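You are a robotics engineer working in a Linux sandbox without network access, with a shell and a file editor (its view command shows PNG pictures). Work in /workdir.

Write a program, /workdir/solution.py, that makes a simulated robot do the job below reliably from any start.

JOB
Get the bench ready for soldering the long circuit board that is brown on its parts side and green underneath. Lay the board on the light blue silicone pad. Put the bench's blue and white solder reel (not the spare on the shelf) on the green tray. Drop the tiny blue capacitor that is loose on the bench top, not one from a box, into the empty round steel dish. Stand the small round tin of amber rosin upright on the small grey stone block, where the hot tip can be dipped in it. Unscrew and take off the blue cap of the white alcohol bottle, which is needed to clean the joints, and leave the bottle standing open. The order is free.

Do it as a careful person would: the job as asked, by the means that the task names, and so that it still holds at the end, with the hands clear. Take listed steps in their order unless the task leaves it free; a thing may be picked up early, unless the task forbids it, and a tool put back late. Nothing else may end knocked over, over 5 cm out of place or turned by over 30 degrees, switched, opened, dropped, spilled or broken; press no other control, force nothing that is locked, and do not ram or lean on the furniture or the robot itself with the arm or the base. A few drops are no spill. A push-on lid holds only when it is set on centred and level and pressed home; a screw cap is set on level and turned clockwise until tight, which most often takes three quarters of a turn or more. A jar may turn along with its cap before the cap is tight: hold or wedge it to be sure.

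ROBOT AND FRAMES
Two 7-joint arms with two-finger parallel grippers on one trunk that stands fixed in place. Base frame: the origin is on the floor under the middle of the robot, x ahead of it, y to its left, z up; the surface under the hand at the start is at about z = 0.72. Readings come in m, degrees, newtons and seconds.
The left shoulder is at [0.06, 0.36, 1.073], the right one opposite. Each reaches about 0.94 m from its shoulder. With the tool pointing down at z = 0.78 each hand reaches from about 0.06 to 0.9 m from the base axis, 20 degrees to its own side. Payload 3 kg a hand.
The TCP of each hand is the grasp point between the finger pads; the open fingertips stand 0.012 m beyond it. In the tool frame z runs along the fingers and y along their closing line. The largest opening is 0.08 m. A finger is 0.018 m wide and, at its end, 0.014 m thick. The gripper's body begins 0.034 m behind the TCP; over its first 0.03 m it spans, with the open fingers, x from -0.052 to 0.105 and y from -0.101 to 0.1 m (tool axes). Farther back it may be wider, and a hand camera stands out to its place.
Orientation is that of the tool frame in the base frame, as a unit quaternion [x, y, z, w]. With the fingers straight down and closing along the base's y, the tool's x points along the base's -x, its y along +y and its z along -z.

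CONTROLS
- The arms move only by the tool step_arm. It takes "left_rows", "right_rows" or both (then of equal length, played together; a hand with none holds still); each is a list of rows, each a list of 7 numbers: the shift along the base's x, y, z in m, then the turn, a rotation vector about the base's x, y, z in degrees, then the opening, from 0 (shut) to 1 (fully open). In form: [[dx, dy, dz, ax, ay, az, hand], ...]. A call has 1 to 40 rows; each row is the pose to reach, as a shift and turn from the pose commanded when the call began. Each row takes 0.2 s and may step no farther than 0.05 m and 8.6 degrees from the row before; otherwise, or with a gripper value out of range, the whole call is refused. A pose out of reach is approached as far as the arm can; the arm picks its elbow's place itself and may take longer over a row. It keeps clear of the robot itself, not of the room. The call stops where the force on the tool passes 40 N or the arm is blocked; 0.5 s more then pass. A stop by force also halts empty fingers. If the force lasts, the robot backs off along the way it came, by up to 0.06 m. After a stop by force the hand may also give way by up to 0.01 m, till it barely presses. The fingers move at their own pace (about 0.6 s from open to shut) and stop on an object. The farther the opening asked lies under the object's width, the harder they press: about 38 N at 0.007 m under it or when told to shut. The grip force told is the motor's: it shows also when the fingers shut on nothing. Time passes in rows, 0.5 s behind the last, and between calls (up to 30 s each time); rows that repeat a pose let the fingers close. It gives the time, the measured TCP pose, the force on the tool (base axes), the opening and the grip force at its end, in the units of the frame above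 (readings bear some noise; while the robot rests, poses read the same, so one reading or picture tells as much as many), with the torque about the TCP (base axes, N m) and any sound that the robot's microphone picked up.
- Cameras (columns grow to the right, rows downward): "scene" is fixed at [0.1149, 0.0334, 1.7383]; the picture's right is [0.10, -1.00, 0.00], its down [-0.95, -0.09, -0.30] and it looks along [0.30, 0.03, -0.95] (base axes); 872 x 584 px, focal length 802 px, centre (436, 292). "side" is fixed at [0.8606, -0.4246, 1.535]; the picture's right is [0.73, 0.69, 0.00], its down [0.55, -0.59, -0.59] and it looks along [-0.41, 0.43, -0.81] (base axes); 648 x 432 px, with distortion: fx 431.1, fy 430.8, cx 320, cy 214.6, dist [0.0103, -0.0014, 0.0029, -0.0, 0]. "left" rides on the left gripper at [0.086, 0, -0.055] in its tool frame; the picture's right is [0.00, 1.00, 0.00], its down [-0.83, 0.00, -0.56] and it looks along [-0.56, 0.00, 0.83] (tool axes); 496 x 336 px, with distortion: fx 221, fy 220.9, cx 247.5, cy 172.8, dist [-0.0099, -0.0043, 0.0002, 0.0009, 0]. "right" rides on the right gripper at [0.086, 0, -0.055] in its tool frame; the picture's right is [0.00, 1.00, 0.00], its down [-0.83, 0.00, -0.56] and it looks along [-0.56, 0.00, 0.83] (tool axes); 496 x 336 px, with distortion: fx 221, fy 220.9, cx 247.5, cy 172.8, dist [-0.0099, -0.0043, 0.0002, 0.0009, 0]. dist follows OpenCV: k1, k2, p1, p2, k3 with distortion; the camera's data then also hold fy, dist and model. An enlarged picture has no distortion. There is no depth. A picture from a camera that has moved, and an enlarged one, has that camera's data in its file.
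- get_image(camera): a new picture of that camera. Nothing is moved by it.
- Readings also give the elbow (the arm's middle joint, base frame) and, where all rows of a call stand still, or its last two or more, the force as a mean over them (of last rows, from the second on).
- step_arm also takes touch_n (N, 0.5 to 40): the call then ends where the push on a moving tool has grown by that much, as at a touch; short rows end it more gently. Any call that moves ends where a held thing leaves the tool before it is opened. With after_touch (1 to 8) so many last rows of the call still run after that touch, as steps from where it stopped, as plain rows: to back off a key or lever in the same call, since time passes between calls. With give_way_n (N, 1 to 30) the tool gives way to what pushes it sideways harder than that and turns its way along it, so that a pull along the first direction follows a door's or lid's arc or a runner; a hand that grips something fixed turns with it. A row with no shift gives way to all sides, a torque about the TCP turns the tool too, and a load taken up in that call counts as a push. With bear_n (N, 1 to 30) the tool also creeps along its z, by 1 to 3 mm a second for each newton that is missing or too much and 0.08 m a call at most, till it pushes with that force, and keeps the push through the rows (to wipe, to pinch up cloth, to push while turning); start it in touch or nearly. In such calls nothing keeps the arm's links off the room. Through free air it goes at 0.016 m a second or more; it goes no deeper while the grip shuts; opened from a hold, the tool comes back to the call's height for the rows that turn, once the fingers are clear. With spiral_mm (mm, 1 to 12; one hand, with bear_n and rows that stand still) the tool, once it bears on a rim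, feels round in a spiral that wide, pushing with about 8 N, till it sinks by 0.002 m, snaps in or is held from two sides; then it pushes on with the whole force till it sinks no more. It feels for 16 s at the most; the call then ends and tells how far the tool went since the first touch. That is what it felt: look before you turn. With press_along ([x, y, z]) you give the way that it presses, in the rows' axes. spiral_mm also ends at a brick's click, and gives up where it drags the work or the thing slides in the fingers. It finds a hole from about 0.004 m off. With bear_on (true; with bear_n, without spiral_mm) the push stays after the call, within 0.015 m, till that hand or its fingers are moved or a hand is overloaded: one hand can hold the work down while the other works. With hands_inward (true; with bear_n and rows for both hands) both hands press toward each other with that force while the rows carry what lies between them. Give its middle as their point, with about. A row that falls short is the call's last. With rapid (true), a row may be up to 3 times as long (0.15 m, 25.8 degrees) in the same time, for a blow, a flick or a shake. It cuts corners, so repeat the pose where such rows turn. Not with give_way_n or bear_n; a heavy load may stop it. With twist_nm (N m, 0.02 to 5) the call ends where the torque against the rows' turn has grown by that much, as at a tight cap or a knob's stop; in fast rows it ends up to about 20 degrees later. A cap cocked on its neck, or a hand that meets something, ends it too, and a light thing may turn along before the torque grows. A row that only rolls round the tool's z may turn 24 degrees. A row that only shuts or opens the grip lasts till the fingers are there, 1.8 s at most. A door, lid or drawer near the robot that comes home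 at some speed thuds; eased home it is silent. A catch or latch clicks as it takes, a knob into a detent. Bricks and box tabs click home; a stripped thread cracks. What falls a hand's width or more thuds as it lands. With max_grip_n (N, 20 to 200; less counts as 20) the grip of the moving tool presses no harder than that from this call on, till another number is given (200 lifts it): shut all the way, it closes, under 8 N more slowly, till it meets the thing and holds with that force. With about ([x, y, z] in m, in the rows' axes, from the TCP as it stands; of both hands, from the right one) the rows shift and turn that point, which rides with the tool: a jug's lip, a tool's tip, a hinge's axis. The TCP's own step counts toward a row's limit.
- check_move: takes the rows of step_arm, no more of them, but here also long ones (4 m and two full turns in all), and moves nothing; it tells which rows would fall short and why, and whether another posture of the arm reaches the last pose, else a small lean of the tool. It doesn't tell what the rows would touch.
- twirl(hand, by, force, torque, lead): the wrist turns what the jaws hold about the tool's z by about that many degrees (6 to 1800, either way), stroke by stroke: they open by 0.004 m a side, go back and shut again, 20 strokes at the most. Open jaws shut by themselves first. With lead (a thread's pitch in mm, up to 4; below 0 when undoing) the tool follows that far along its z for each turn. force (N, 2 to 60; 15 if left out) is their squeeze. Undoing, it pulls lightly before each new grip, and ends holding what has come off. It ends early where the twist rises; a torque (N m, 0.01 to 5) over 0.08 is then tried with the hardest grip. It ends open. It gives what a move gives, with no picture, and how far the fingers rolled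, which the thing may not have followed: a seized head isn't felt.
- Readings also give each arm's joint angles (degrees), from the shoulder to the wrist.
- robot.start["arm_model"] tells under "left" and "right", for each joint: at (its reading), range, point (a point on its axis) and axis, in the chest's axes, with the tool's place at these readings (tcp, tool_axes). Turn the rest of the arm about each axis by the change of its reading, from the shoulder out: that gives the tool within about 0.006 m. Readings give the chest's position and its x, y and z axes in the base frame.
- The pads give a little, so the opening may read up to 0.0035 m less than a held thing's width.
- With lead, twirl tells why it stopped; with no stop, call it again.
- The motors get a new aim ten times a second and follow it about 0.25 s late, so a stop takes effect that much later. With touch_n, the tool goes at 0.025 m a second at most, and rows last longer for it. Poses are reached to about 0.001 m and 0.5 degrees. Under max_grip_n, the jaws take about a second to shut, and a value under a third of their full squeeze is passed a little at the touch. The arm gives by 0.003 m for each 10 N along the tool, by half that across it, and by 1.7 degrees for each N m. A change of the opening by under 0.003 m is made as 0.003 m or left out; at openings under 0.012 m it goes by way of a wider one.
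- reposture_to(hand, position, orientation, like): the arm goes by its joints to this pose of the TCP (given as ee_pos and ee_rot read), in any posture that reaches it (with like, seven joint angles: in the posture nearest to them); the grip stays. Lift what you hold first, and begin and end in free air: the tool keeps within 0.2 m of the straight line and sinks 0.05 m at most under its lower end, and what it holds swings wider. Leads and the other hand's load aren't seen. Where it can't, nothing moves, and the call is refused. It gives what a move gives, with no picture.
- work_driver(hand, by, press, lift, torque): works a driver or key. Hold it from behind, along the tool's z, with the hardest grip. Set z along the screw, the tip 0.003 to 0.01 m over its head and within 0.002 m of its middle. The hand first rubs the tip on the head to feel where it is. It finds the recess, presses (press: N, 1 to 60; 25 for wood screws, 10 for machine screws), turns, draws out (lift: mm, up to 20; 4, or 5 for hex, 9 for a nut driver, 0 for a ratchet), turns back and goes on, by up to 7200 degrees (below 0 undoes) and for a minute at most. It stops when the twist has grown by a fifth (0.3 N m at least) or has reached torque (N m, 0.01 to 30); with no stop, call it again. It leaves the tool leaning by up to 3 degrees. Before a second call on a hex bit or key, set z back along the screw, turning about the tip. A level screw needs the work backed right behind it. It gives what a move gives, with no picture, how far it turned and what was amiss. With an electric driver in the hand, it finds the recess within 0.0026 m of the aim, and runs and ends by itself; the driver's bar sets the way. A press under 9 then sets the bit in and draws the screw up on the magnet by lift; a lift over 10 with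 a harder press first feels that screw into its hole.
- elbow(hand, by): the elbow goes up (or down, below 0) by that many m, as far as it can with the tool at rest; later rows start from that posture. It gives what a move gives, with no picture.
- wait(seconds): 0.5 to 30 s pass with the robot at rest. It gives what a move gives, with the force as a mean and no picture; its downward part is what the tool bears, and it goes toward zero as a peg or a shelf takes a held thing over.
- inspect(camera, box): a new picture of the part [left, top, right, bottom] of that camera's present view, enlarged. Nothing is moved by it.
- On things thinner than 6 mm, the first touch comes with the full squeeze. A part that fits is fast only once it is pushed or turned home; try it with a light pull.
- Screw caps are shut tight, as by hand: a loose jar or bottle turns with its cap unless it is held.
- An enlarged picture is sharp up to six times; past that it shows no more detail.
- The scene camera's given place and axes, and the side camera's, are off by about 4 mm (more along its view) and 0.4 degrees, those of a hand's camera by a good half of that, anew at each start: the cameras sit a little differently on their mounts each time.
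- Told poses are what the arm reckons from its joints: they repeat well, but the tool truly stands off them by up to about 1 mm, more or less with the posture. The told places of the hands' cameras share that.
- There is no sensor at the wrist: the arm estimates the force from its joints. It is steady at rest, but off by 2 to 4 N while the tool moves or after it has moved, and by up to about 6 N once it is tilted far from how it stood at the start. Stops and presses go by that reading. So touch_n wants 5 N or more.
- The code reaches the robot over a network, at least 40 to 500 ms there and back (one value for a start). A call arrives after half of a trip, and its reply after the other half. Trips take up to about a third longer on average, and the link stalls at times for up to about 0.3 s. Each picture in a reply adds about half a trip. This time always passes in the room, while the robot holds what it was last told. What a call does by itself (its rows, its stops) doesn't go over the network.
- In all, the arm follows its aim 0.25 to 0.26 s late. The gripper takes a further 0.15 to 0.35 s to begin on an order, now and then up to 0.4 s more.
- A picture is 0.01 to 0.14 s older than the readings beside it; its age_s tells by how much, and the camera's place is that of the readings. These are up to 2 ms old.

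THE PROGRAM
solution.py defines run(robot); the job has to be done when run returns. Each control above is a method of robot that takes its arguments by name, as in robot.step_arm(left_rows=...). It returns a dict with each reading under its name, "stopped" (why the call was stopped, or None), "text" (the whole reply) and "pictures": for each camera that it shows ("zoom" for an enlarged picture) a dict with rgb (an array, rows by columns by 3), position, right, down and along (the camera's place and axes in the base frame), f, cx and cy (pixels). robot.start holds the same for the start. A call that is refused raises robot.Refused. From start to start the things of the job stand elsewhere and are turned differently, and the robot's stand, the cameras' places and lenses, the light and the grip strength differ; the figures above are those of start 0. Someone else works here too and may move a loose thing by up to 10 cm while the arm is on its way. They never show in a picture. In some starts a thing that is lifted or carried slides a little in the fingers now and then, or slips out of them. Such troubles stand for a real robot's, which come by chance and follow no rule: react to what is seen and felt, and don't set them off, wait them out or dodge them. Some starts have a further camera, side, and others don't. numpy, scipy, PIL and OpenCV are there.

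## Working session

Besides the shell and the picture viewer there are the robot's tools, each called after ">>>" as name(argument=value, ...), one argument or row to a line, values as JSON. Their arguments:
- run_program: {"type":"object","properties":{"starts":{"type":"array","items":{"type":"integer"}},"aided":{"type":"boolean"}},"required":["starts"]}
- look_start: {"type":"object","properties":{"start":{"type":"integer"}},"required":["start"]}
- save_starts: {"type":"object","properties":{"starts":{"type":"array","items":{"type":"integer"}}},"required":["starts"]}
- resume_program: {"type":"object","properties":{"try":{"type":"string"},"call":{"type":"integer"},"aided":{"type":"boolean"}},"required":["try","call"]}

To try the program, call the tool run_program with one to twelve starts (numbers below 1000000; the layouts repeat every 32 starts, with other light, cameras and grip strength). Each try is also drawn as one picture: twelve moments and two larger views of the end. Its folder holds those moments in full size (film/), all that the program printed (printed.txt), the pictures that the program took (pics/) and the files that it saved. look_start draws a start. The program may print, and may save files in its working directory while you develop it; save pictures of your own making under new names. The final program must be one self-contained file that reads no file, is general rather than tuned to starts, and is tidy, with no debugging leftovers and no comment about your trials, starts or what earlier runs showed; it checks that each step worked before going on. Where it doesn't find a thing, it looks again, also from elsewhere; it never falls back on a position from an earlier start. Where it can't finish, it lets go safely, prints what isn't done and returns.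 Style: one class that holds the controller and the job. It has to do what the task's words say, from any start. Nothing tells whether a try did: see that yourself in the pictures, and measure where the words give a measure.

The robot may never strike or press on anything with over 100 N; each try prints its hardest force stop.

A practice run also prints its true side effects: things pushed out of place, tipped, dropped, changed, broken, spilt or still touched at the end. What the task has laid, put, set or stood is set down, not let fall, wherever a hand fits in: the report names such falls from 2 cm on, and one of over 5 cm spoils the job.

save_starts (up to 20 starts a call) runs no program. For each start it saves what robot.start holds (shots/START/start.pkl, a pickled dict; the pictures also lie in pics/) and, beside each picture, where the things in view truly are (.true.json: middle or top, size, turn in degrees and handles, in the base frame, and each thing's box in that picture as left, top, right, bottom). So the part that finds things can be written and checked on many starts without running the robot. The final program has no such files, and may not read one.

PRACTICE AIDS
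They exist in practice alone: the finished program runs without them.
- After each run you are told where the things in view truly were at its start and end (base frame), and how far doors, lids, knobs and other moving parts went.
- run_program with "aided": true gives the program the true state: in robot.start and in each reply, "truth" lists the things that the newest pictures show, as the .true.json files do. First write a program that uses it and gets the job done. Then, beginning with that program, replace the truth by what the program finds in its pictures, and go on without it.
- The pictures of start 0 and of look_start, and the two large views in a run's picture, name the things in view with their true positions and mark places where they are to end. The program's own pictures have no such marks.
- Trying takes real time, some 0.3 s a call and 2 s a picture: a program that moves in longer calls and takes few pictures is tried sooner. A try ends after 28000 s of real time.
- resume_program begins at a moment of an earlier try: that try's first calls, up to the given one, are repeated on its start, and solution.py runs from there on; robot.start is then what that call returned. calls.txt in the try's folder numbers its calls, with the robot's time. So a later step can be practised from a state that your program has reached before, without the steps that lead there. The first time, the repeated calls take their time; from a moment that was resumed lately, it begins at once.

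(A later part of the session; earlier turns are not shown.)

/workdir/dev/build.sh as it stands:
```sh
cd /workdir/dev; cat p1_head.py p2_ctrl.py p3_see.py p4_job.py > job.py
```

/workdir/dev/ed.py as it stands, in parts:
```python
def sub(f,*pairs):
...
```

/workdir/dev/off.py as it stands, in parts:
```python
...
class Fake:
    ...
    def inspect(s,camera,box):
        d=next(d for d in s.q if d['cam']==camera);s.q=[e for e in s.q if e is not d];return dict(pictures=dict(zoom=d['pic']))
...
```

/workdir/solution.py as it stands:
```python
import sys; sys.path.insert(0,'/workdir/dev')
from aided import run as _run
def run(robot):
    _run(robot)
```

```bash
cd /workdir/dev && cat p4_job.py
```

```text
    # ---- Carrying ----

    @staticmethod
    def mark(gap, ease):
        """0 for a pose with plenty of free space and ease, and the lower the less it has of either."""
        return (np.interp(gap, [-0.02, 0, 0.005, 0.012, 0.03], [-20, -4, -1.2, -0.3, 0])
                + np.interp(ease, [-12, -8, 0, 10, 20, 35, 50], [-99, -8, -4, -1.8, -0.8, -0.2, 0]))

    def rate(self, arm, poses, opening, skip, load=None):
        """For poses at the bench: the postures there and aloft, and a mark for each."""
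        low, aloft, ease = self.descents(arm, poses, HOVER)
        stages = np.stack([poses, raised(poses, 0.025), backed(poses, HOVER)], 1)
        gaps = [self.gap(self.hand_points(stages, opening), skip).min(1), self.gap(self.arm_balls(arm, low)) - 0.05]
        if load is not None:
            gaps.append(self.gap(load, skip) + 0.003)
        return low, aloft, self.mark(np.min(gaps, 0), ease)

    def grudge(self, name, arm, headings, field):
        """How much speaks against these headings of an arm because attempts like them have failed."""
        return sum(0.2 + 0.6 * (np.abs(wrapped(headings - getattr(plan, field))) < 25)
                   for plan in self.failed if (plan.name, plan.arm) == (name, arm))

    def plan_carry(self, name):
        """Chooses the arm, the tilt and the headings for taking a thing and for setting it down."""
        goal, grip = GOALS[name], GRIPS[name]
        thing, support = self.things[name], self.things[goal.name]
        holds, picks, places, skew = [(tilt, 0) for tilt in (0, 15, 25, 35, 42, 50)], HEADINGS, HEADINGS, 0
        if name == "board":
            holds = [(0, along) for along in (0, 0.02, -0.02, 0.04, -0.04, 0.06, -0.06)]
            picks, places = thing.yaw + np.array([0.0, 180.0]), support.yaw + HEADINGS
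            skew = np.abs(wrapped(HEADINGS, 180)) / 40
        elif name == "reel":
            picks = thing.yaw + HEADINGS[np.abs(wrapped(HEADINGS, 180)) <= 30]  # The fingers pass beside the wire.
        best = None
        for (tilt, along), arm in product(holds, SIDES):
            awkward = tilt / 40 + 30 * abs(along)
            stretch = np.linalg.norm(thing.xy - self.chain[arm].point[0, :2])
            if best and best.mark > -awkward - 0.1 or stretch > 0.82 + tilt / 350 + abs(along):
                continue
            pick = grasp_pose(name, thing.xy, thing.foot, picks, tilt, along)
            place = grasp_pose(name, support.xy, goal.rest, places, tilt, along)
            both = [name, goal.name]
            pick_joints, aloft, pick_mark = self.rate(arm, pick, grip.before, both if thing.foot else [name])
            place_joints, _, place_mark = self.rate(arm, place, grip.after, both, self.load_points(name, place, along))
            pick_mark -= self.grudge(name, arm, picks, "pick")
            place_mark -= self.grudge(name, arm, places, "place") + skew
            twists = np.abs(pick_joints[:, 6:] - place_joints[:, 6])
            marks = pick_mark[:, None] + np.maximum(place_mark - (0.25 + tilt / 100) * twists, HANDOVER_MARK) - awkward
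            i, j = np.unravel_index(marks.argmax(), marks.shape)
            if marks[i, j] > (best.mark if best else -25):
                turn = self.heading_change(arm, pick_joints[i], place_joints[j])
                best = SimpleNamespace(name=name, arm=arm, tilt=tilt, along=along, pick=picks[i], place=picks[i] + turn,
                                       joints=aloft[i], mark=marks[i, j], handover=place_mark[j] < HANDOVER_MARK)
        return best

    def pick_pose(self, plan):
        thing = self.things[plan.name]
        heading = plan.pick + (wrapped(thing.yaw - plan.pick, 180) if plan.name == "board" else 0)
        return grasp_pose(plan.name, thing.xy, thing.foot, heading, plan.tilt, plan.along)

    def rest_pose(self, xy, foot, heading):
        """Where the tool stands when the held thing rests at a place."""
        return grasp_pose(self.load.name, xy, foot + self.load.higher, heading, self.load.tilt, self.load.along)

    def pick(self, plan):
        """Takes a thing up, after a look from above and another just before the fingers go round it."""
        name, arm, grip = plan.name, plan.arm, GRIPS[plan.name]
        self.opening[arm] = grip.before
        if not (self.park(OTHER[arm]) and self.approach(arm, backed(self.pick_pose(plan), HOVER), plan.joints)
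                and self.confirm(arm, name)):
            return False
        pose = self.pick_pose(plan)
        if not (self.creep(arm, raised(pose, 0.03)) and self.confirm(arm, name, adopt=False)):
            return False
        on_wood = name == "board" and not self.things[name].foot  # The thin board is pinched right at the wood.
        over = self.feel_down(arm, pose, past=0.003 * on_wood)
        if over > grip.slack:
            return False
        higher = over + 0.002 if over > 0.0015 and not on_wood else 0.0
        if higher:
            self.move(arm, raised(pose, higher))
        self.grip(arm, 0)
        if not self.holds(arm, name):
            self.grip(arm, grip.before)
            return False
        self.load = SimpleNamespace(name=name, arm=arm, tilt=plan.tilt, along=plan.along, heading=pose[3], higher=higher)
        return self.move(arm, raised(pose, LIFT), pace=0.008) and self.loaded()

    def lowest_heights(self, ways):
        """How low the tool may pass each pose of the ways with its load. Near their ends, where it has no
        choice, it goes closer to what is tall."""
        load = self.load
        origin = np.array([[0, 0, 0, 0, load.tilt]])
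        foot = self.load_points(load.name, origin, load.along)[0]
        points = underside(np.vstack([self.hand_points(origin, self.width(load.arm))[0], foot]))
        grid = level_grid(WORKSPACE[0], np.add(WORKSPACE[1], 0.1), 0.003)
        margins = 0.003 * np.arange(6)[:, None, None]
        relief = np.max([top * (beside < margins) for beside, top, _ in self.obstacles(cell_centres(grid), [load.name])], 0)
        from_ends = np.linalg.norm((ways[:, :, None] - ways[:, None, [0, -1]]) * [1, 1, 0, 0.002, 0], axis=-1).min(-1)
        cells = (carried(ways, points[:, :2]) - grid.origin) / grid.cell
        index = np.broadcast_arrays(from_ends[..., None] / 0.015, cells[..., 0], cells[..., 1])
        tops = ndimage.map_coordinates(relief, index, order=0, mode="nearest")
        return BENCH + np.maximum((tops - points[:, 2]).max(-1) + CLEARANCE, LIFT - foot[0, 2])

    def way_to(self, end):
        """Poses along a short, low way for the held thing that keeps over bare wood where it can."""
        arm = self.load.arm
        start = self.pose(arm, self.load.heading)
        ways = detours(start, end)
        steps = np.linalg.norm(np.gradient(ways, axis=1) * [1, 1, 0, 0.003, 0], axis=-1)
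        gone = np.cumsum(steps, 1)
        heights = self.lowest_heights(ways)
        heights[:, [0, -1]] = np.maximum(heights[:, [0, -1]], [start[2], end[2]])
        ramps = 2 * np.maximum(np.abs(gone[:, :, None] - gone[:, None]) - 0.02, 0)
        ways[..., 2] = (heights[:, None] - ramps).max(-1)
        foot = self.load_points(self.load.name, ways, self.load.along)
        risk = (((foot[..., 0, 2] - BENCH) / LIFT) ** 2 + 2 * (self.bare(foot[..., :2]) < 0.003).any(-1)
                + np.interp(self.inland(foot[..., :2].mean(-2)), [-0.01, 0.01, 0.06], [40, 8, 0]))
        for way in ways[np.argsort((risk * steps).sum(1))[:60]]:
            joints, ease = self.inverse(arm, way[::4], self.joints(arm) + self.spin(arm, way[::4, 3] - start[3]))
            room = self.gap(self.arm_balls(arm, joints), [self.load.name])
            if ease.min() >= min(2, ease[0], ease[-1]) and room.min() >= min(0.06, room[0], room[-1]):
                return way
        return at_height(np.array([start, end]), BENCH + 0.18)

    def haul(self, end):
        """Takes the held thing to a pose; False if it does not get there."""
        arrived = self.move(self.load.arm, *thinned(self.way_to(end)), end)
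        self.load.heading = end[3]
        return self.loaded() and arrived

    def set_down(self, pose):
        """Lowers the held thing till it rests and lets go. It stays in the hand if it finds no rest there."""
        arm, name = self.load.arm, self.load.name
        rests = (self.creep(arm, raised(pose, CLEARANCE)) and -0.0045 < self.feel_down(arm, pose, past=0.006) < 0.016
                 and self.loaded())
        if rests:
            if not GRIPS[name].tips:
                self.move(arm, raised(self.pose(arm), 0.0012))  # Or the fingertips would drag on what lies under them.
            self.grip(arm, GRIPS[name].after)
            self.load = None
        self.move(arm, raised(pose, 0.04), pace=0.015)
        return rests

    def over_goal(self, heading):
        """The pose in which the held thing is just clear of its goal."""
        goal = GOALS[self.load.name]
        return self.rest_pose(self.things[goal.name].xy, SHAPES[goal.name][1] + CLEARANCE, heading)

    def check_goal(self, heading):
        """Whether the goal is still in its place, seen from the best lookout. Where none is safe for the held
        thing, this is left to the touch and to the look afterwards."""
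        load, goal = self.load, GOALS[self.load.name]
        rest, offsets = self.rest_pose(self.things[goal.name].xy, goal.rest, heading), np.array(goal.lookouts)
        poses = np.vstack([self.over_goal(heading), posed(carried(rest, offsets), rest[2] + offsets[:, 2], *rest[3:])])
        foot = self.load_points(load.name, poses, load.along)
        marks = self.rate(load.arm, poses, self.width(load.arm), [load.name], foot)[2]
        marks -= 30 * poses[:, 2] + 4 * np.linalg.norm(poses[:, :3] - self.position(load.arm), axis=1)
        marks -= 0.4 * (self.bare(foot[..., :2]).min(1) < 0) + 4 * (self.inland(foot[..., :2].mean(1)) < 0.02)
        if marks[1:].max() < marks[0] - 2.5:
            return True
        return self.haul(poses[1 + marks[1:].argmax()]) and self.confirm(load.arm, goal.name, within=0.015)

    def carry(self, plan):
        """One attempt to bring a thing to its goal; True if it is seen there afterwards. What this arm cannot
        bring there, it leaves in the middle of the bench for the other one."""
        name, arm, goal = plan.name, plan.arm, GOALS[plan.name]
        if not self.pick(plan):
            return False
        if plan.handover:
            self.put_aside(near=MIDDLE)
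            return False
        if not (self.check_goal(plan.place) and self.haul(self.over_goal(plan.place))):
            return False
        xy = self.things[goal.name].xy
        pose = self.rest_pose(xy, goal.rest, plan.place)
        if not self.set_down(pose):
            return False
        self.things[name] = SimpleNamespace(xy=xy, yaw=plan.place, foot=goal.rest)
        self.move(arm, backed(pose, HOVER))
        return self.confirm(arm, name, within=goal.leeway)

    def free_spots(self, near):
        """Poses at which the held thing would rest on bare wood near a place, the best first."""
        load = self.load
        start = self.pose(load.arm, load.heading)
        spots = cell_centres(level_grid(near, 0.25, 0.025)).reshape(-1, 1, 2)
        poses = self.rest_pose(spots, 0.0, start[3] + np.arange(-90, 91, 45)).reshape(-1, 5)
        foot = self.load_points(load.name, poses, load.along)
        room = np.minimum(self.bare(foot[..., :2]).min(1), self.gap(foot, [load.name]))
        joints, ease = self.inverse(load.arm, poses, np.tile(self.joints(load.arm), (len(poses), 1)))
        gap = np.minimum(self.gap(self.hand_points(poses, GRIPS[load.name].before), [load.name]),
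                         self.arm_gap({load.arm: joints, OTHER[load.arm]: self.joints(OTHER[load.arm])[None]}))
        marks = self.mark(np.minimum(gap, room - 0.008), ease) + 20 * np.minimum(self.inland(poses[:, :2]), 0.07)
        marks -= 3 * np.linalg.norm(poses[:, :2] - near, axis=1)
        return poses[np.argsort(0.5 * np.abs(joints - self.joints(load.arm)).max(1) - marks)]

    def put_aside(self, near=None):
        """Sets down whatever is held: on bare wood close by or, failing that, gently where the hand is."""
        if self.loaded():
            for pose in self.free_spots(near or self.position(self.load.arm)[:2])[:30:10]:
                if self.loaded() and self.haul(raised(pose, LIFT)):
                    self.set_down(pose)
        if self.loaded():
            self.creep(self.load.arm, at_height(self.pose(self.load.arm), BENCH + 0.01))
            self.grip(self.load.arm, GRIPS[self.load.name].after)
        self.load = None

    # ---- The bottle ----

    def hold_pose(self, heading):
        return posed(self.things["cap"].xy + 0.003 * direction(heading), BENCH + HOLD_HEIGHT, heading, HOLD_TILT)

    def cap_pose(self, heading):
        return grasp_pose("cap", self.things["cap"].xy, CAP_SEAT, heading, TURN_TILT, CAP_ALONG)

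    def waiting_pose(self, heading):
        """Where the hand with the cap waits while the other one leaves the bottle."""
        return posed(self.things["cap"].xy + 0.08 * direction(heading), BENCH + 0.16, heading, TURN_TILT)

    def plan_opening(self):
        """Chooses the hand that holds the bottle and the side that it comes from, so that both arms have room
        while they come, work and leave."""
        best = None
        hold, skip = self.hold_pose(HEADINGS), ["bottle", "cap"]
        stages = np.stack([backed(hold, by) for by in (0, STAND_OFF / 2, STAND_OFF)], 1)
        room = self.gap(self.hand_points(stages, FULL_OPENING), skip).min(1)
        for holder, turner in OTHER.items():
            parked = {arm: self.postures(arm, mirrored(PARK, arm)[None])[0] for arm in SIDES}
            holding, holder_aloft, holder_ease = self.descents(holder, hold, STAND_OFF)
            behind, behind_ease = self.inverse(holder, backed(hold, STAND_OFF), holding)
            turning, turner_aloft, turner_ease = self.descents(turner, self.cap_pose(HEADINGS + 180), HOVER)
            waiting, waiting_ease = self.inverse(turner, self.waiting_pose(HEADINGS + 180), turning)
            balls = np.hstack([self.arm_balls(holder, joints) for joints in (holding, behind)])
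            eases = [holder_ease, behind_ease, turner_ease, waiting_ease]
            gaps = [room, self.gap(balls, skip) - 0.048, balls[..., 2].min(1) - BENCH - 0.05]
            meetings = [(behind, turner_aloft), (holding, waiting), (holder_aloft, waiting)]
            for stroke in (-HALF_STROKE, HALF_STROKE):
                joints, ease = self.inverse(turner, self.cap_pose(HEADINGS + 180 + stroke), turning)
                eases.append(np.minimum(ease, 90 - np.degrees(np.abs(joints - turning).max(1))))
                meetings.append((holding, joints))
            for share in (0.15, 0.3, 0.5):
                meetings.append((holder_aloft + share * (parked[holder] - holder_aloft), waiting))
                meetings.append((behind, turner_aloft + share * (parked[turner] - turner_aloft)))
            apart = np.min([self.arm_gap({holder: one, turner: other}) for one, other in meetings], 0)
            marks = (self.mark(np.min(gaps, 0), np.min(eases, 0)) - self.grudge("cap", holder, HEADINGS, "pick")
                     + np.interp(apart, [-0.04, 0, 0.03, 0.06], [-20, -4, -1, 0]))
            i = marks.argmax()
            if marks[i] > (best.mark if best else -15):
                best = SimpleNamespace(name="cap", arm=holder, pick=HEADINGS[i], joints=holder_aloft[i],
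                                       turner_joints=turner_aloft[i], mark=marks[i])
        return best

    def turn(self, arm, heading, lift=0.0):
        """Swings the hand round the cap's axis to a heading, or as near as the arm gets, and tells that heading."""
        way = np.sign(heading - self.pose(arm, heading)[3])
        self.move(arm, raised(self.cap_pose(heading), lift))
        if "out of reach" in self.reading["text"]:
            heading = self.pose(arm, heading)[3] - 8 * way
            self.move(arm, raised(self.cap_pose(heading), lift))
        return heading

    def unscrew(self, arm, middle):
        """Turns the cap stroke by stroke until a light pull takes it off."""
        first, last = middle - HALF_STROKE, middle + HALF_STROKE
        pose = self.cap_pose(middle)
        round_cap = self.creep(arm, raised(pose, 0.022)) and self.feel_down(arm, pose) < GRIPS["cap"].slack
        for _ in range(14 * round_cap):
            first = self.turn(arm, first)
            self.grip(arm, 0)
            if not self.holds(arm, "cap"):
                break
            last = self.turn(arm, last, lift=0.0008)
            pose, height = self.cap_pose(last), self.position(arm)[2]
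            self.move(arm, raised(pose, 0.005), pace=0.002)
            follows = self.position(arm)[2] - height > 0.003
            if follows and self.move(arm, raised(pose, 0.025), pace=0.003, touch_n=8):
                self.load = SimpleNamespace(name="cap", arm=arm, tilt=TURN_TILT, along=CAP_ALONG, heading=middle, higher=0)
                self.uncapped = True
                return True
            self.move(arm, pose)
            self.grip(arm, GRIPS["cap"].after)
        self.grip(arm, GRIPS["cap"].before)
        self.move(arm, raised(self.pose(arm), 0.025))
        return False

    def open_bottle(self, plan):
        """One attempt to take the cap off; True if it came off and the holder has left the bottle."""
        holder, turner, facing = plan.arm, OTHER[plan.arm], plan.pick + 180
        behind = backed(self.hold_pose(plan.pick), STAND_OFF)
        self.opening[holder] = FULL_OPENING
        if not (self.park(turner) and self.approach(holder, raised(behind, 0.13), plan.joints)
                and self.confirm(holder, "cap", adopt=False) and self.creep(holder, behind)):
            return False
        self.opening[turner] = GRIPS["cap"].before
        if not (self.approach(turner, backed(self.cap_pose(facing), HOVER), plan.turner_joints)
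                and self.confirm(turner, "cap")):
            self.park(turner)
            return False
        hold = self.hold_pose(plan.pick)
        if self.creep(holder, backed(hold, 0.045), hold):
            self.grip(holder, 0)
        off = self.holds(holder, "bottle") and self.confirm(turner, "cap") and self.unscrew(turner, facing)
        self.move(turner, self.waiting_pose(facing), pace=0.02)
        self.grip(holder, FULL_OPENING)
        self.move(holder, backed(hold, STAND_OFF), pace=0.012)
        return self.park(holder) and off

    # ---- The job ----

    def placed(self, name):
        thing, support = self.things.get(name), self.things.get(GOALS[name].name)
        return bool(thing and support and thing.foot and np.linalg.norm(thing.xy - support.xy) < GOALS[name].leeway)

    def capped(self):
        return "cap" in self.things and self.things["cap"].foot > 0

    def undone(self):
        steps = [f"the {name} is not seen at the {goal.name}" for name, goal in GOALS.items() if not self.placed(name)]
        if self.capped() or not self.uncapped or "bottle" not in self.things:
            steps.append("the bottle is not seen standing open")
        return steps

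    def next_plan(self):
        """The easiest step that is left and not given up. The bottle is opened last, so that it cannot be spilt."""
        worth = [name for name in GRIPS if sum(plan.name == name for plan in self.failed) < ATTEMPTS]
        plans = [self.plan_carry(name) for name, goal in GOALS.items()
                 if name in worth and name in self.things and goal.name in self.things and not self.placed(name)]
        best = max(filter(None, plans), key=lambda plan: plan.mark, default=None)
        return best or (self.plan_opening() if "cap" in worth and self.capped() else None)

    def work(self):
        """Takes step after step until none is left or one fails. Tells whether there was any to take."""
        busy = False
        while plan := self.next_plan():
            busy = True
            self.failed.append(plan)
            worked = self.open_bottle(plan) if plan.name == "cap" else self.carry(plan)
            self.put_aside()
            if worked:
                self.failed.pop()
            if not worked or plan.name == "cap":
                break
        return busy

    def run(self):
        """Looks and works by turns, until a look shows the job done or a few looks show nothing more to try."""
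        idle = 0
        while idle < 3:
            try:
                self.put_aside()
                self.survey()
                if not self.undone():
                    break
                idle += not self.work()
            except self.robot.Refused as refusal:
                print("A call was refused:", refusal)
                idle += 1
        for arm in 2 * list(SIDES):
            self.park(arm)
        print("Not done: " + "; ".join(self.undone()) if self.undone() else "The bench is ready.")


def run(robot):
    BenchJob(robot).run()
```

```bash
cd /workdir/dev && cat aided.py off.py o2.py o3.py use lg fl ed.py
```

```text
"""practice wrapper round the finished job: only logs"""
from job import *
from spy import *
def show(p): return p and '%s %s t%d a%.2f %d>%d m%.1f'%(p.name[:4],p.arm[0],getattr(p,'tilt',0),getattr(p,'along',0),p.pick,getattr(p,'place',0),p.mark)
class Logged(BenchJob):
    def say(s,*a):
        s.robot.log('##',*a);print(s.robot.n,*a)
    def err(s,n,t):
        T=s.robot.T.get(NAMES[n])
        if not t: return 'none'
        if not T: return '%.2f@%.3f,%.3f'%(getattr(t,'fit',0),*t.xy)
        xy=np.array(T['centre'][:2])-(0.0125*direction(T['yaw']) if n=='reel' else 0)
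        return '%.2f/%.1f'%(getattr(t,'fit',0),1000*np.linalg.norm(t.xy-xy))
    def survey(s):
        s.robot.tag='survey%d'%s.surveys;super().survey()
        s.robot.log('## SURVEY',*['%s%s %s'%(n[:4],'^'*bool(t.foot),s.err(n,t)) for n,t in s.things.items()])
        low=['%s %.2f'%(n,t.fit) for n,t in s.things.items() if getattr(t,'fit',1)<0.45];miss=[n for n in SHAPES if n not in s.things]
        print(s.robot.n,'survey',*low,*(['MISSING']+miss if miss else []))
    def find(s,*a,**k):
        s.lastfind=super().find(*a,**k);return s.lastfind
    def way_to(s,end):
        t=time.time();w=super().way_to(end);h=s.load_points(s.load.name,w,s.load.along)[:,0,2].max()-BENCH
        (s.say if h>0.07 and s.load.name!='cap' else s.robot.log)('WAY len %.2f of %.2f, high %.3f, %d rows, %.1fs'%(np.linalg.norm(np.diff(w[:,:2],axis=0),axis=1).sum(),np.linalg.norm(w[0,:2]-w[-1,:2]),h,len(thinned(w)),time.time()-t));return w
    def confirm(s,arm,n,*a,**k):
        s.robot.tag='sight '+n;old=s.things[n];ok=super().confirm(arm,n,*a,**k);f=s.lastfind
        (s.robot.log if ok and f and f.fit>0.2 else s.say)('## CONFIRM',n,ok,s.err(n,f),'moved %.1f'%(1000*np.linalg.norm(f.xy-old.xy)) if f else '');return ok
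    def swing(s,arm,pose,joints=None):
        if joints is None: joints=s.postures(arm,pose[None])[0][0]
        ok=super().swing(arm,pose,joints);d=np.degrees(np.abs(s.joints(arm)-joints).max())
        if not ok or d>25: (s.robot.log if ok else s.say)('SWING',ok,np.degrees(joints).round(),round(d))
        return ok
    def sweep(s,arm,joints):
        ok=super().sweep(arm,joints);s.say('sweep',arm,ok);return ok
    def carry(s,p):
        s.say('PLAN',show(p));ok=super().carry(p)
        if not ok: s.say('FAILED')
        return ok
    def open_bottle(s,p):
        s.say('PLAN',show(p));ok=super().open_bottle(p)
        if not ok: s.say('FAILED')
        return ok
def run(robot):
    t=time.time();j=Logged(Spy(robot));j.run();print('real %.0f s, clock %.0f'%(time.time()-t,j.reading['clock']))
"""offline harness on recorded pictures"""
import sys,time,pickle,glob,os
from job import *
from data import load
np.set_printoptions(suppress=True,linewidth=200)
def thing(T,n):
    t=T.get(n)
    return t and SimpleNamespace(xy=np.array(t['centre'][:2])-(0.0125*direction(t['yaw']) if n=='reel' else 0),yaw=t['yaw']+dict(pad=90,block=90,reel=-15).get(n,0),foot=max(0,t['foot_top_z'][0]-0.72),tilt=t['tilt'])
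def start_truth(run):
    from tr import truth;from spy import NAMES
    T=truth(int(run.split('start')[-1])%32);return {a:T.get(b) for a,b in NAMES.items()}
class Fake:
    class Refused(Exception): pass
    def __init__(s): s.start=pickle.load(open('/workdir/shots/5/start.pkl','rb'));s.q=[]
    def inspect(s,camera,box):
        d=next(d for d in s.q if d['cam']==camera);s.q=[e for e in s.q if e is not d];return dict(pictures=dict(zoom=d['pic']))
class Off(BenchJob):
    def park(s,a): return True
    def swing(s,*a): return True
    def map_bench(s,v): s.views=v;super().map_bench(v)
def surveyed(run):
    D=load(run);j=Off(Fake());j.robot.q=[d for d in D if d['tag'].startswith('survey')];j.survey();j.D=D;return j
def show(p): return p and '%s %s t%d a%.2f %d>%d m%.1f'%(p.name[:4],p.arm[0],getattr(p,'tilt',0),getattr(p,'along',0),p.pick,getattr(p,'place',0),p.mark)
def mapim(j):
    g=level_grid(WORKSPACE[0],np.add(WORKSPACE[1],0.03),0.003);xy=cell_centres(g)
    im=np.zeros((*g.shape,3),'u1');im[j.inland(xy)>0]=60;im[j.bare(xy)>0]=(70,100,130);im[j.clutter[0][0](xy)<0]=(0,255,255);im[j.clutter[1][0](xy)<0]=(0,0,255)
    for n,t in j.things.items(): im[np.abs(outline_distance(n,t,xy))<.002]=255
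    return im[::-1,::-1].copy()
if __name__=='__main__':
    from sheet import sheet
    ims=[]
    for run in sys.argv[1:]:
        t=time.time();j=surveyed(run);t1=time.time();T=start_truth(run)
        print(run[-3:],'%.0fs'%(t1-t),*['%s %.2f/%.1f'%(n[:4],t.fit,1000*np.linalg.norm(t.xy-thing(T,n).xy)) for n,t in j.things.items() if n!='bottle' and T[n]],'yaw',[round(wrapped(j.things[n].yaw-thing(T,n).yaw,p)) for n,p in(('reel',360),('board',180),('pad',180)) if T[n]])
        print('   ',*[show(j.plan_carry(n))+' |' for n in GOALS],show(j.plan_opening()),'%.1fs'%(time.time()-t1));ims.append(mapim(j))
    sheet(ims[:8],'../view/a.png',4,0.9)
from sv import *
from multiprocessing import Pool
A=LOOKS['capacitor']
L=[A[:1],A[1:]]
def go(run):
  out=[]
  for j,tag,V,T in surveys(run):
    c=thing(T,'capacitor');V=hide(j,V,T,['bottle','cap','board','reel','tin']);o=[]
    if tag!='survey0' and c.foot<0.003 and T['capacitor']['tilt']<20 or any('^' in x for x in out): continue
    foot=0.005*(c.foot>0.003)
    for l in L:
        LOOKS['capacitor']=l
        a=j.find('capacitor',V,c.xy,0.01,foot,least=0.02);b=j.find('capacitor',hide(j,V,T,['capacitor']),*WORKSPACE,least=0.02)
        o.append('%.2f/%.1f vs %.2f@%.2f,%.2f'%(a.fit,1000*np.linalg.norm(a.xy-c.xy),b.fit,*b.xy) if a and b else '-')
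    LOOKS['capacitor']=A
    out.append(' | '.join([run[-3:]+' '+tag[-1]+(' ^' if foot else ' L' if T['capacitor']['tilt']>20 else '  '),*o]))
  return '\n'.join(out)
if __name__=='__main__':
    with Pool(2) as p:
        for r in p.imap(go,sorted(glob.glob('../runs/01[012]*'))): print(r,flush=True)
from sv import *
from multiprocessing import Pool
import collections
def go(run):
    j=cached(run);out=[]
    for d in load(run):
        if d['tag'].startswith(('sight','tumbled c')):
            n=d['tag'].split()[1];t=thing(d['T'],n);V=views(j,[d])
            if not t: continue
            foot=min([0,CAP_SEAT if n=='cap' else GOALS[n].rest if n in GOALS else 0],key=lambda f:abs(f-t.foot))
            px=j.pixels(V[0],face_point(n,SimpleNamespace(xy=t.xy,foot=foot)))
            f=j.find(n,V,t.xy,0.025,foot,least=0.02,shade=0.33)
            neg=[j.find(n,V,t.xy+(SHAPES[n][0][-1]+0.02)*direction(a),0.007,foot,least=0.02,shade=0.45) for a in()]
            out.append((n,f.fit if f else 0,1000*np.linalg.norm(f.xy-t.xy) if f else 99,max([0]+[g.fit for g in neg if g]),run[-3:]+':%d'%d['n']))
    return out
if __name__=='__main__':
    with Pool(2) as p: R=sum(p.map(go,sys.argv[1:]),[])
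    for n in SHAPES:
        r=[x for x in R if x[0]==n]
        if r: print(n,len(r),'low',*['%.2f(%s)'%(x[1],x[4]) for x in sorted(r,key=lambda x:x[1])[:4]],'err',*['%.1f(%s)'%(x[2],x[4]) for x in sorted(r,key=lambda x:-x[2])[:3]],'neg',np.percentile([x[3] for x in r],[50,90,100]).round(2))
#!/bin/sh
printf "import sys; sys.path.insert(0,'/workdir/dev')\nfrom $1 import run as _run\ndef run(robot):\n    _run(robot)\n" > /workdir/solution.py
#!/bin/sh
grep -v "film capac\|small capac\|^SWING True" $1/log.txt | sed 's/ step / /; s/, /,/g; s/alcohol //; s/green control //; s/np.float64//g; s/hand out of reach,approached as far as the arm can/OOR/; s/(1 is at the shoulder)//; s/stops so far.*//; s/hardest press of base,trunk or arm so far/HP/' | cut -c1-${2:-150}
#!/bin/sh
# the lines round each failure
/workdir/dev/lg $1 260 | sed 's/ q [-0-9 ]*/ /; s/; the commanded pose.*//' | grep -v "inspect\| repo " | grep -B${2:-6} -A${3:-4} "FAILED"
def sub(f,*pairs):
    s=open(f).read()
    for a,b in pairs:
        if isinstance(a,tuple):
            i=s.index(a[0]);k=s.index(a[1],i);s=s[:i]+b+s[k:]
        else:
            assert s.count(a)==1,(f,a,s.count(a));s=s.replace(a,b)
    open(f,'w').write(s)
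```

```bash
cd /workdir/dev && python - <<'E'
from ed import sub
sub('off.py',("    def inspect(s,camera,box):","    def get_image(s,camera): return s.start\n    def inspect(s,camera,box):"))
E
sh build.sh; cat sv.py spy.py data.py; ls ../runs/011_start120; time python o3.py ../runs/01[012]* 2>&1 | tail -12
```

```text
"""all surveys of a run as views, with truth"""
from w1 import *
def views(j,D):
    out=[]
    for d in D: j.robot.q=[d];out.append(j.look(d['cam'],[0]*4))
    return out
def surveys(run):
    j=cached(run);D=load(run)
    for tag in sorted({d['tag'] for d in D if d['tag'].startswith('survey')}):
        S=[d for d in D if d['tag']==tag];yield j,tag,views(j,S),S[-1]['T']
def hide(j,V,T,names):
    for n in names: V=j.without(V,n,thing(T,n))
    return V
"""practice wrapper: logs calls and true movements"""
import numpy as np,time,pickle,cv2
NAMES={'board':'green control board','pad':'blue silicone heat pad','reel':'solder reel','tray':'green tray','capacitor':'new blue capacitor','dish':'steel dish','tin':'rosin tin','block':'grey abrasive block','bottle':'alcohol bottle','cap':'alcohol bottle cap'}
class Spy:
    def __init__(s,robot):
        s.r=robot;s.start=robot.start;s.Refused=robot.Refused;s.T={};s.n=0;s.f=open('log.txt','w');s.last=robot.start;s.note(robot.start);s.t0=time.time();s.tag='';s.k=0
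    def log(s,*a): print(*a,file=s.f,flush=True)
    def note(s,r):
        for t in r.get('truth',None) or []:
            if 'centre' in t and 'yaw' in t:
                o=s.T.get(t['name']);s.T[t['name']]=t
                if o and t['name']!='bulged capacitor' and (np.abs(np.subtract(o['centre'],t['centre'])).max()>0.0015 or abs(o['yaw']-t['yaw'])>3 or abs(o['tilt']-t['tilt'])>2):
                    s.log('      *',t['name'],t['centre'],t['yaw'],t['tilt'])
    def __getattr__(s,name):
        def call(**k):
            s.n+=1
            try: r=getattr(s.r,name)(**k)
            except s.Refused as e:
                s.log(s.n,name,'REFUSED',str(e)[:200]);raise
            if 'clock' in r:
                s.last=r
                h=k.get('hand') or('left' if 'left_rows' in k else 'right')
                ex=[l[:170] for l in r['text'].split('\n') if not l.startswith(('clock','left_','right_','chest')) and 'joints allow' not in l]
                ex=[('TOUCH '+l[11:17] if 'as much as was asked' in l else l) for l in ex]
                s.log(s.n,'%.0f'%r['clock'],name[:4],h[0],len(k.get(h+'_rows',[])),r[h+'_ee_pos'],'F',r[h+'_contact_force'],'w',r[h+'_gripper_width'],'%.0f'%r[h+'_finger_force'],'q',' '.join('%.0f'%a for a in r[h+'_joint angles']),*ex)
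            else: s.log(s.n,name,k.get('camera',''),s.tag,r['text'][:10] if name=='inspect' else r['text'][:200])
            s.note(r)
            for c,p in r['pictures'].items():
                p=dict(p);p['rgb']=cv2.imencode('.png',p['rgb'])[1]
                pickle.dump(dict(pic=p,cam=k.get('camera'),tag=s.tag,n=s.n,T={a:s.T.get(b) for a,b in NAMES.items()},reading={a:b for a,b in s.last.items() if a.startswith(('left_','right_'))}),open('pics.pkl','ab'))
            return r
        return call
import pickle,cv2,glob,numpy as np
def load(run):
    out=[]
    with open(run+'/pics.pkl','rb') as f:
        while True:
            try: d=pickle.load(f)
            except EOFError: break
            d['pic']['rgb']=cv2.imdecode(d['pic']['rgb'],1); d['run']=run; out.append(d)
    return out
calls.txt
film
film.png
log.txt
pics
pics.pkl
printed.txt
solution.py
surv.pkl
reel 48 low 0.31(118:73) 0.36(113:33) 0.40(110:51) 0.43(119:83) err 4.7(102:71) 3.0(116:30) 3.0(117:72) neg [0. 0. 0.]
tray 14 low 0.29(116:37) 0.29(119:88) 0.30(117:75) 0.32(114:55) err 5.3(118:77) 5.3(119:88) 3.0(112:38) neg [0. 0. 0.]
tin 61 low 0.20(117:32) 0.20(110:32) 0.24(119:32) 0.25(106:71) err 5.1(110:32) 3.0(113:90) 2.6(102:52) neg [0. 0. 0.]
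block 13 low 0.44(116:96) 0.47(rt5:117) 0.48(120:214) 0.67(102:57) err 3.2(119:70) 1.7(102:57) 1.7(115:88) neg [0. 0. 0.]
capacitor 64 low 0.26(114:225) 0.27(113:83) 0.43(114:68) 0.43(114:66) err 4.0(rt5:94) 3.6(114:68) 3.6(118:91) neg [0. 0. 0.]
dish 16 low 0.13(106:109) 0.18(114:219) 0.24(120:114) 0.24(113:77) err 4.0(106:109) 3.0(102:94) 1.9(115:128) neg [0. 0. 0.]
board 60 low 0.33(116:70) 0.34(113:52) 0.39(rt5:131) 0.40(116:68) err 11.5(rt5:131) 10.7(112:108) 8.4(108:69) neg [0. 0. 0.]
pad 14 low 0.49(116:76) 0.73(rt5:136) 0.79(112:165) 0.79(108:74) err 2.9(112:165) 2.6(113:57) 2.6(116:76) neg [0. 0. 0.]
cap 43 low 0.68(106:184) 0.75(110:107) 0.76(115:138) 0.78(112:177) err 2.8(116:107) 2.8(113:125) 2.0(106:184) neg [0. 0. 0.]
real	0m20.099s
user	0m38.400s
sys	0m0.517s
```

```bash
cd /workdir && sh dev/build.sh && cp dev/job.py solution.py && python -c "import solution" && mkdir -p dev/v2 && cp dev/p?_*.py dev/job.py dev/v2/
```

```text
(no output)
```

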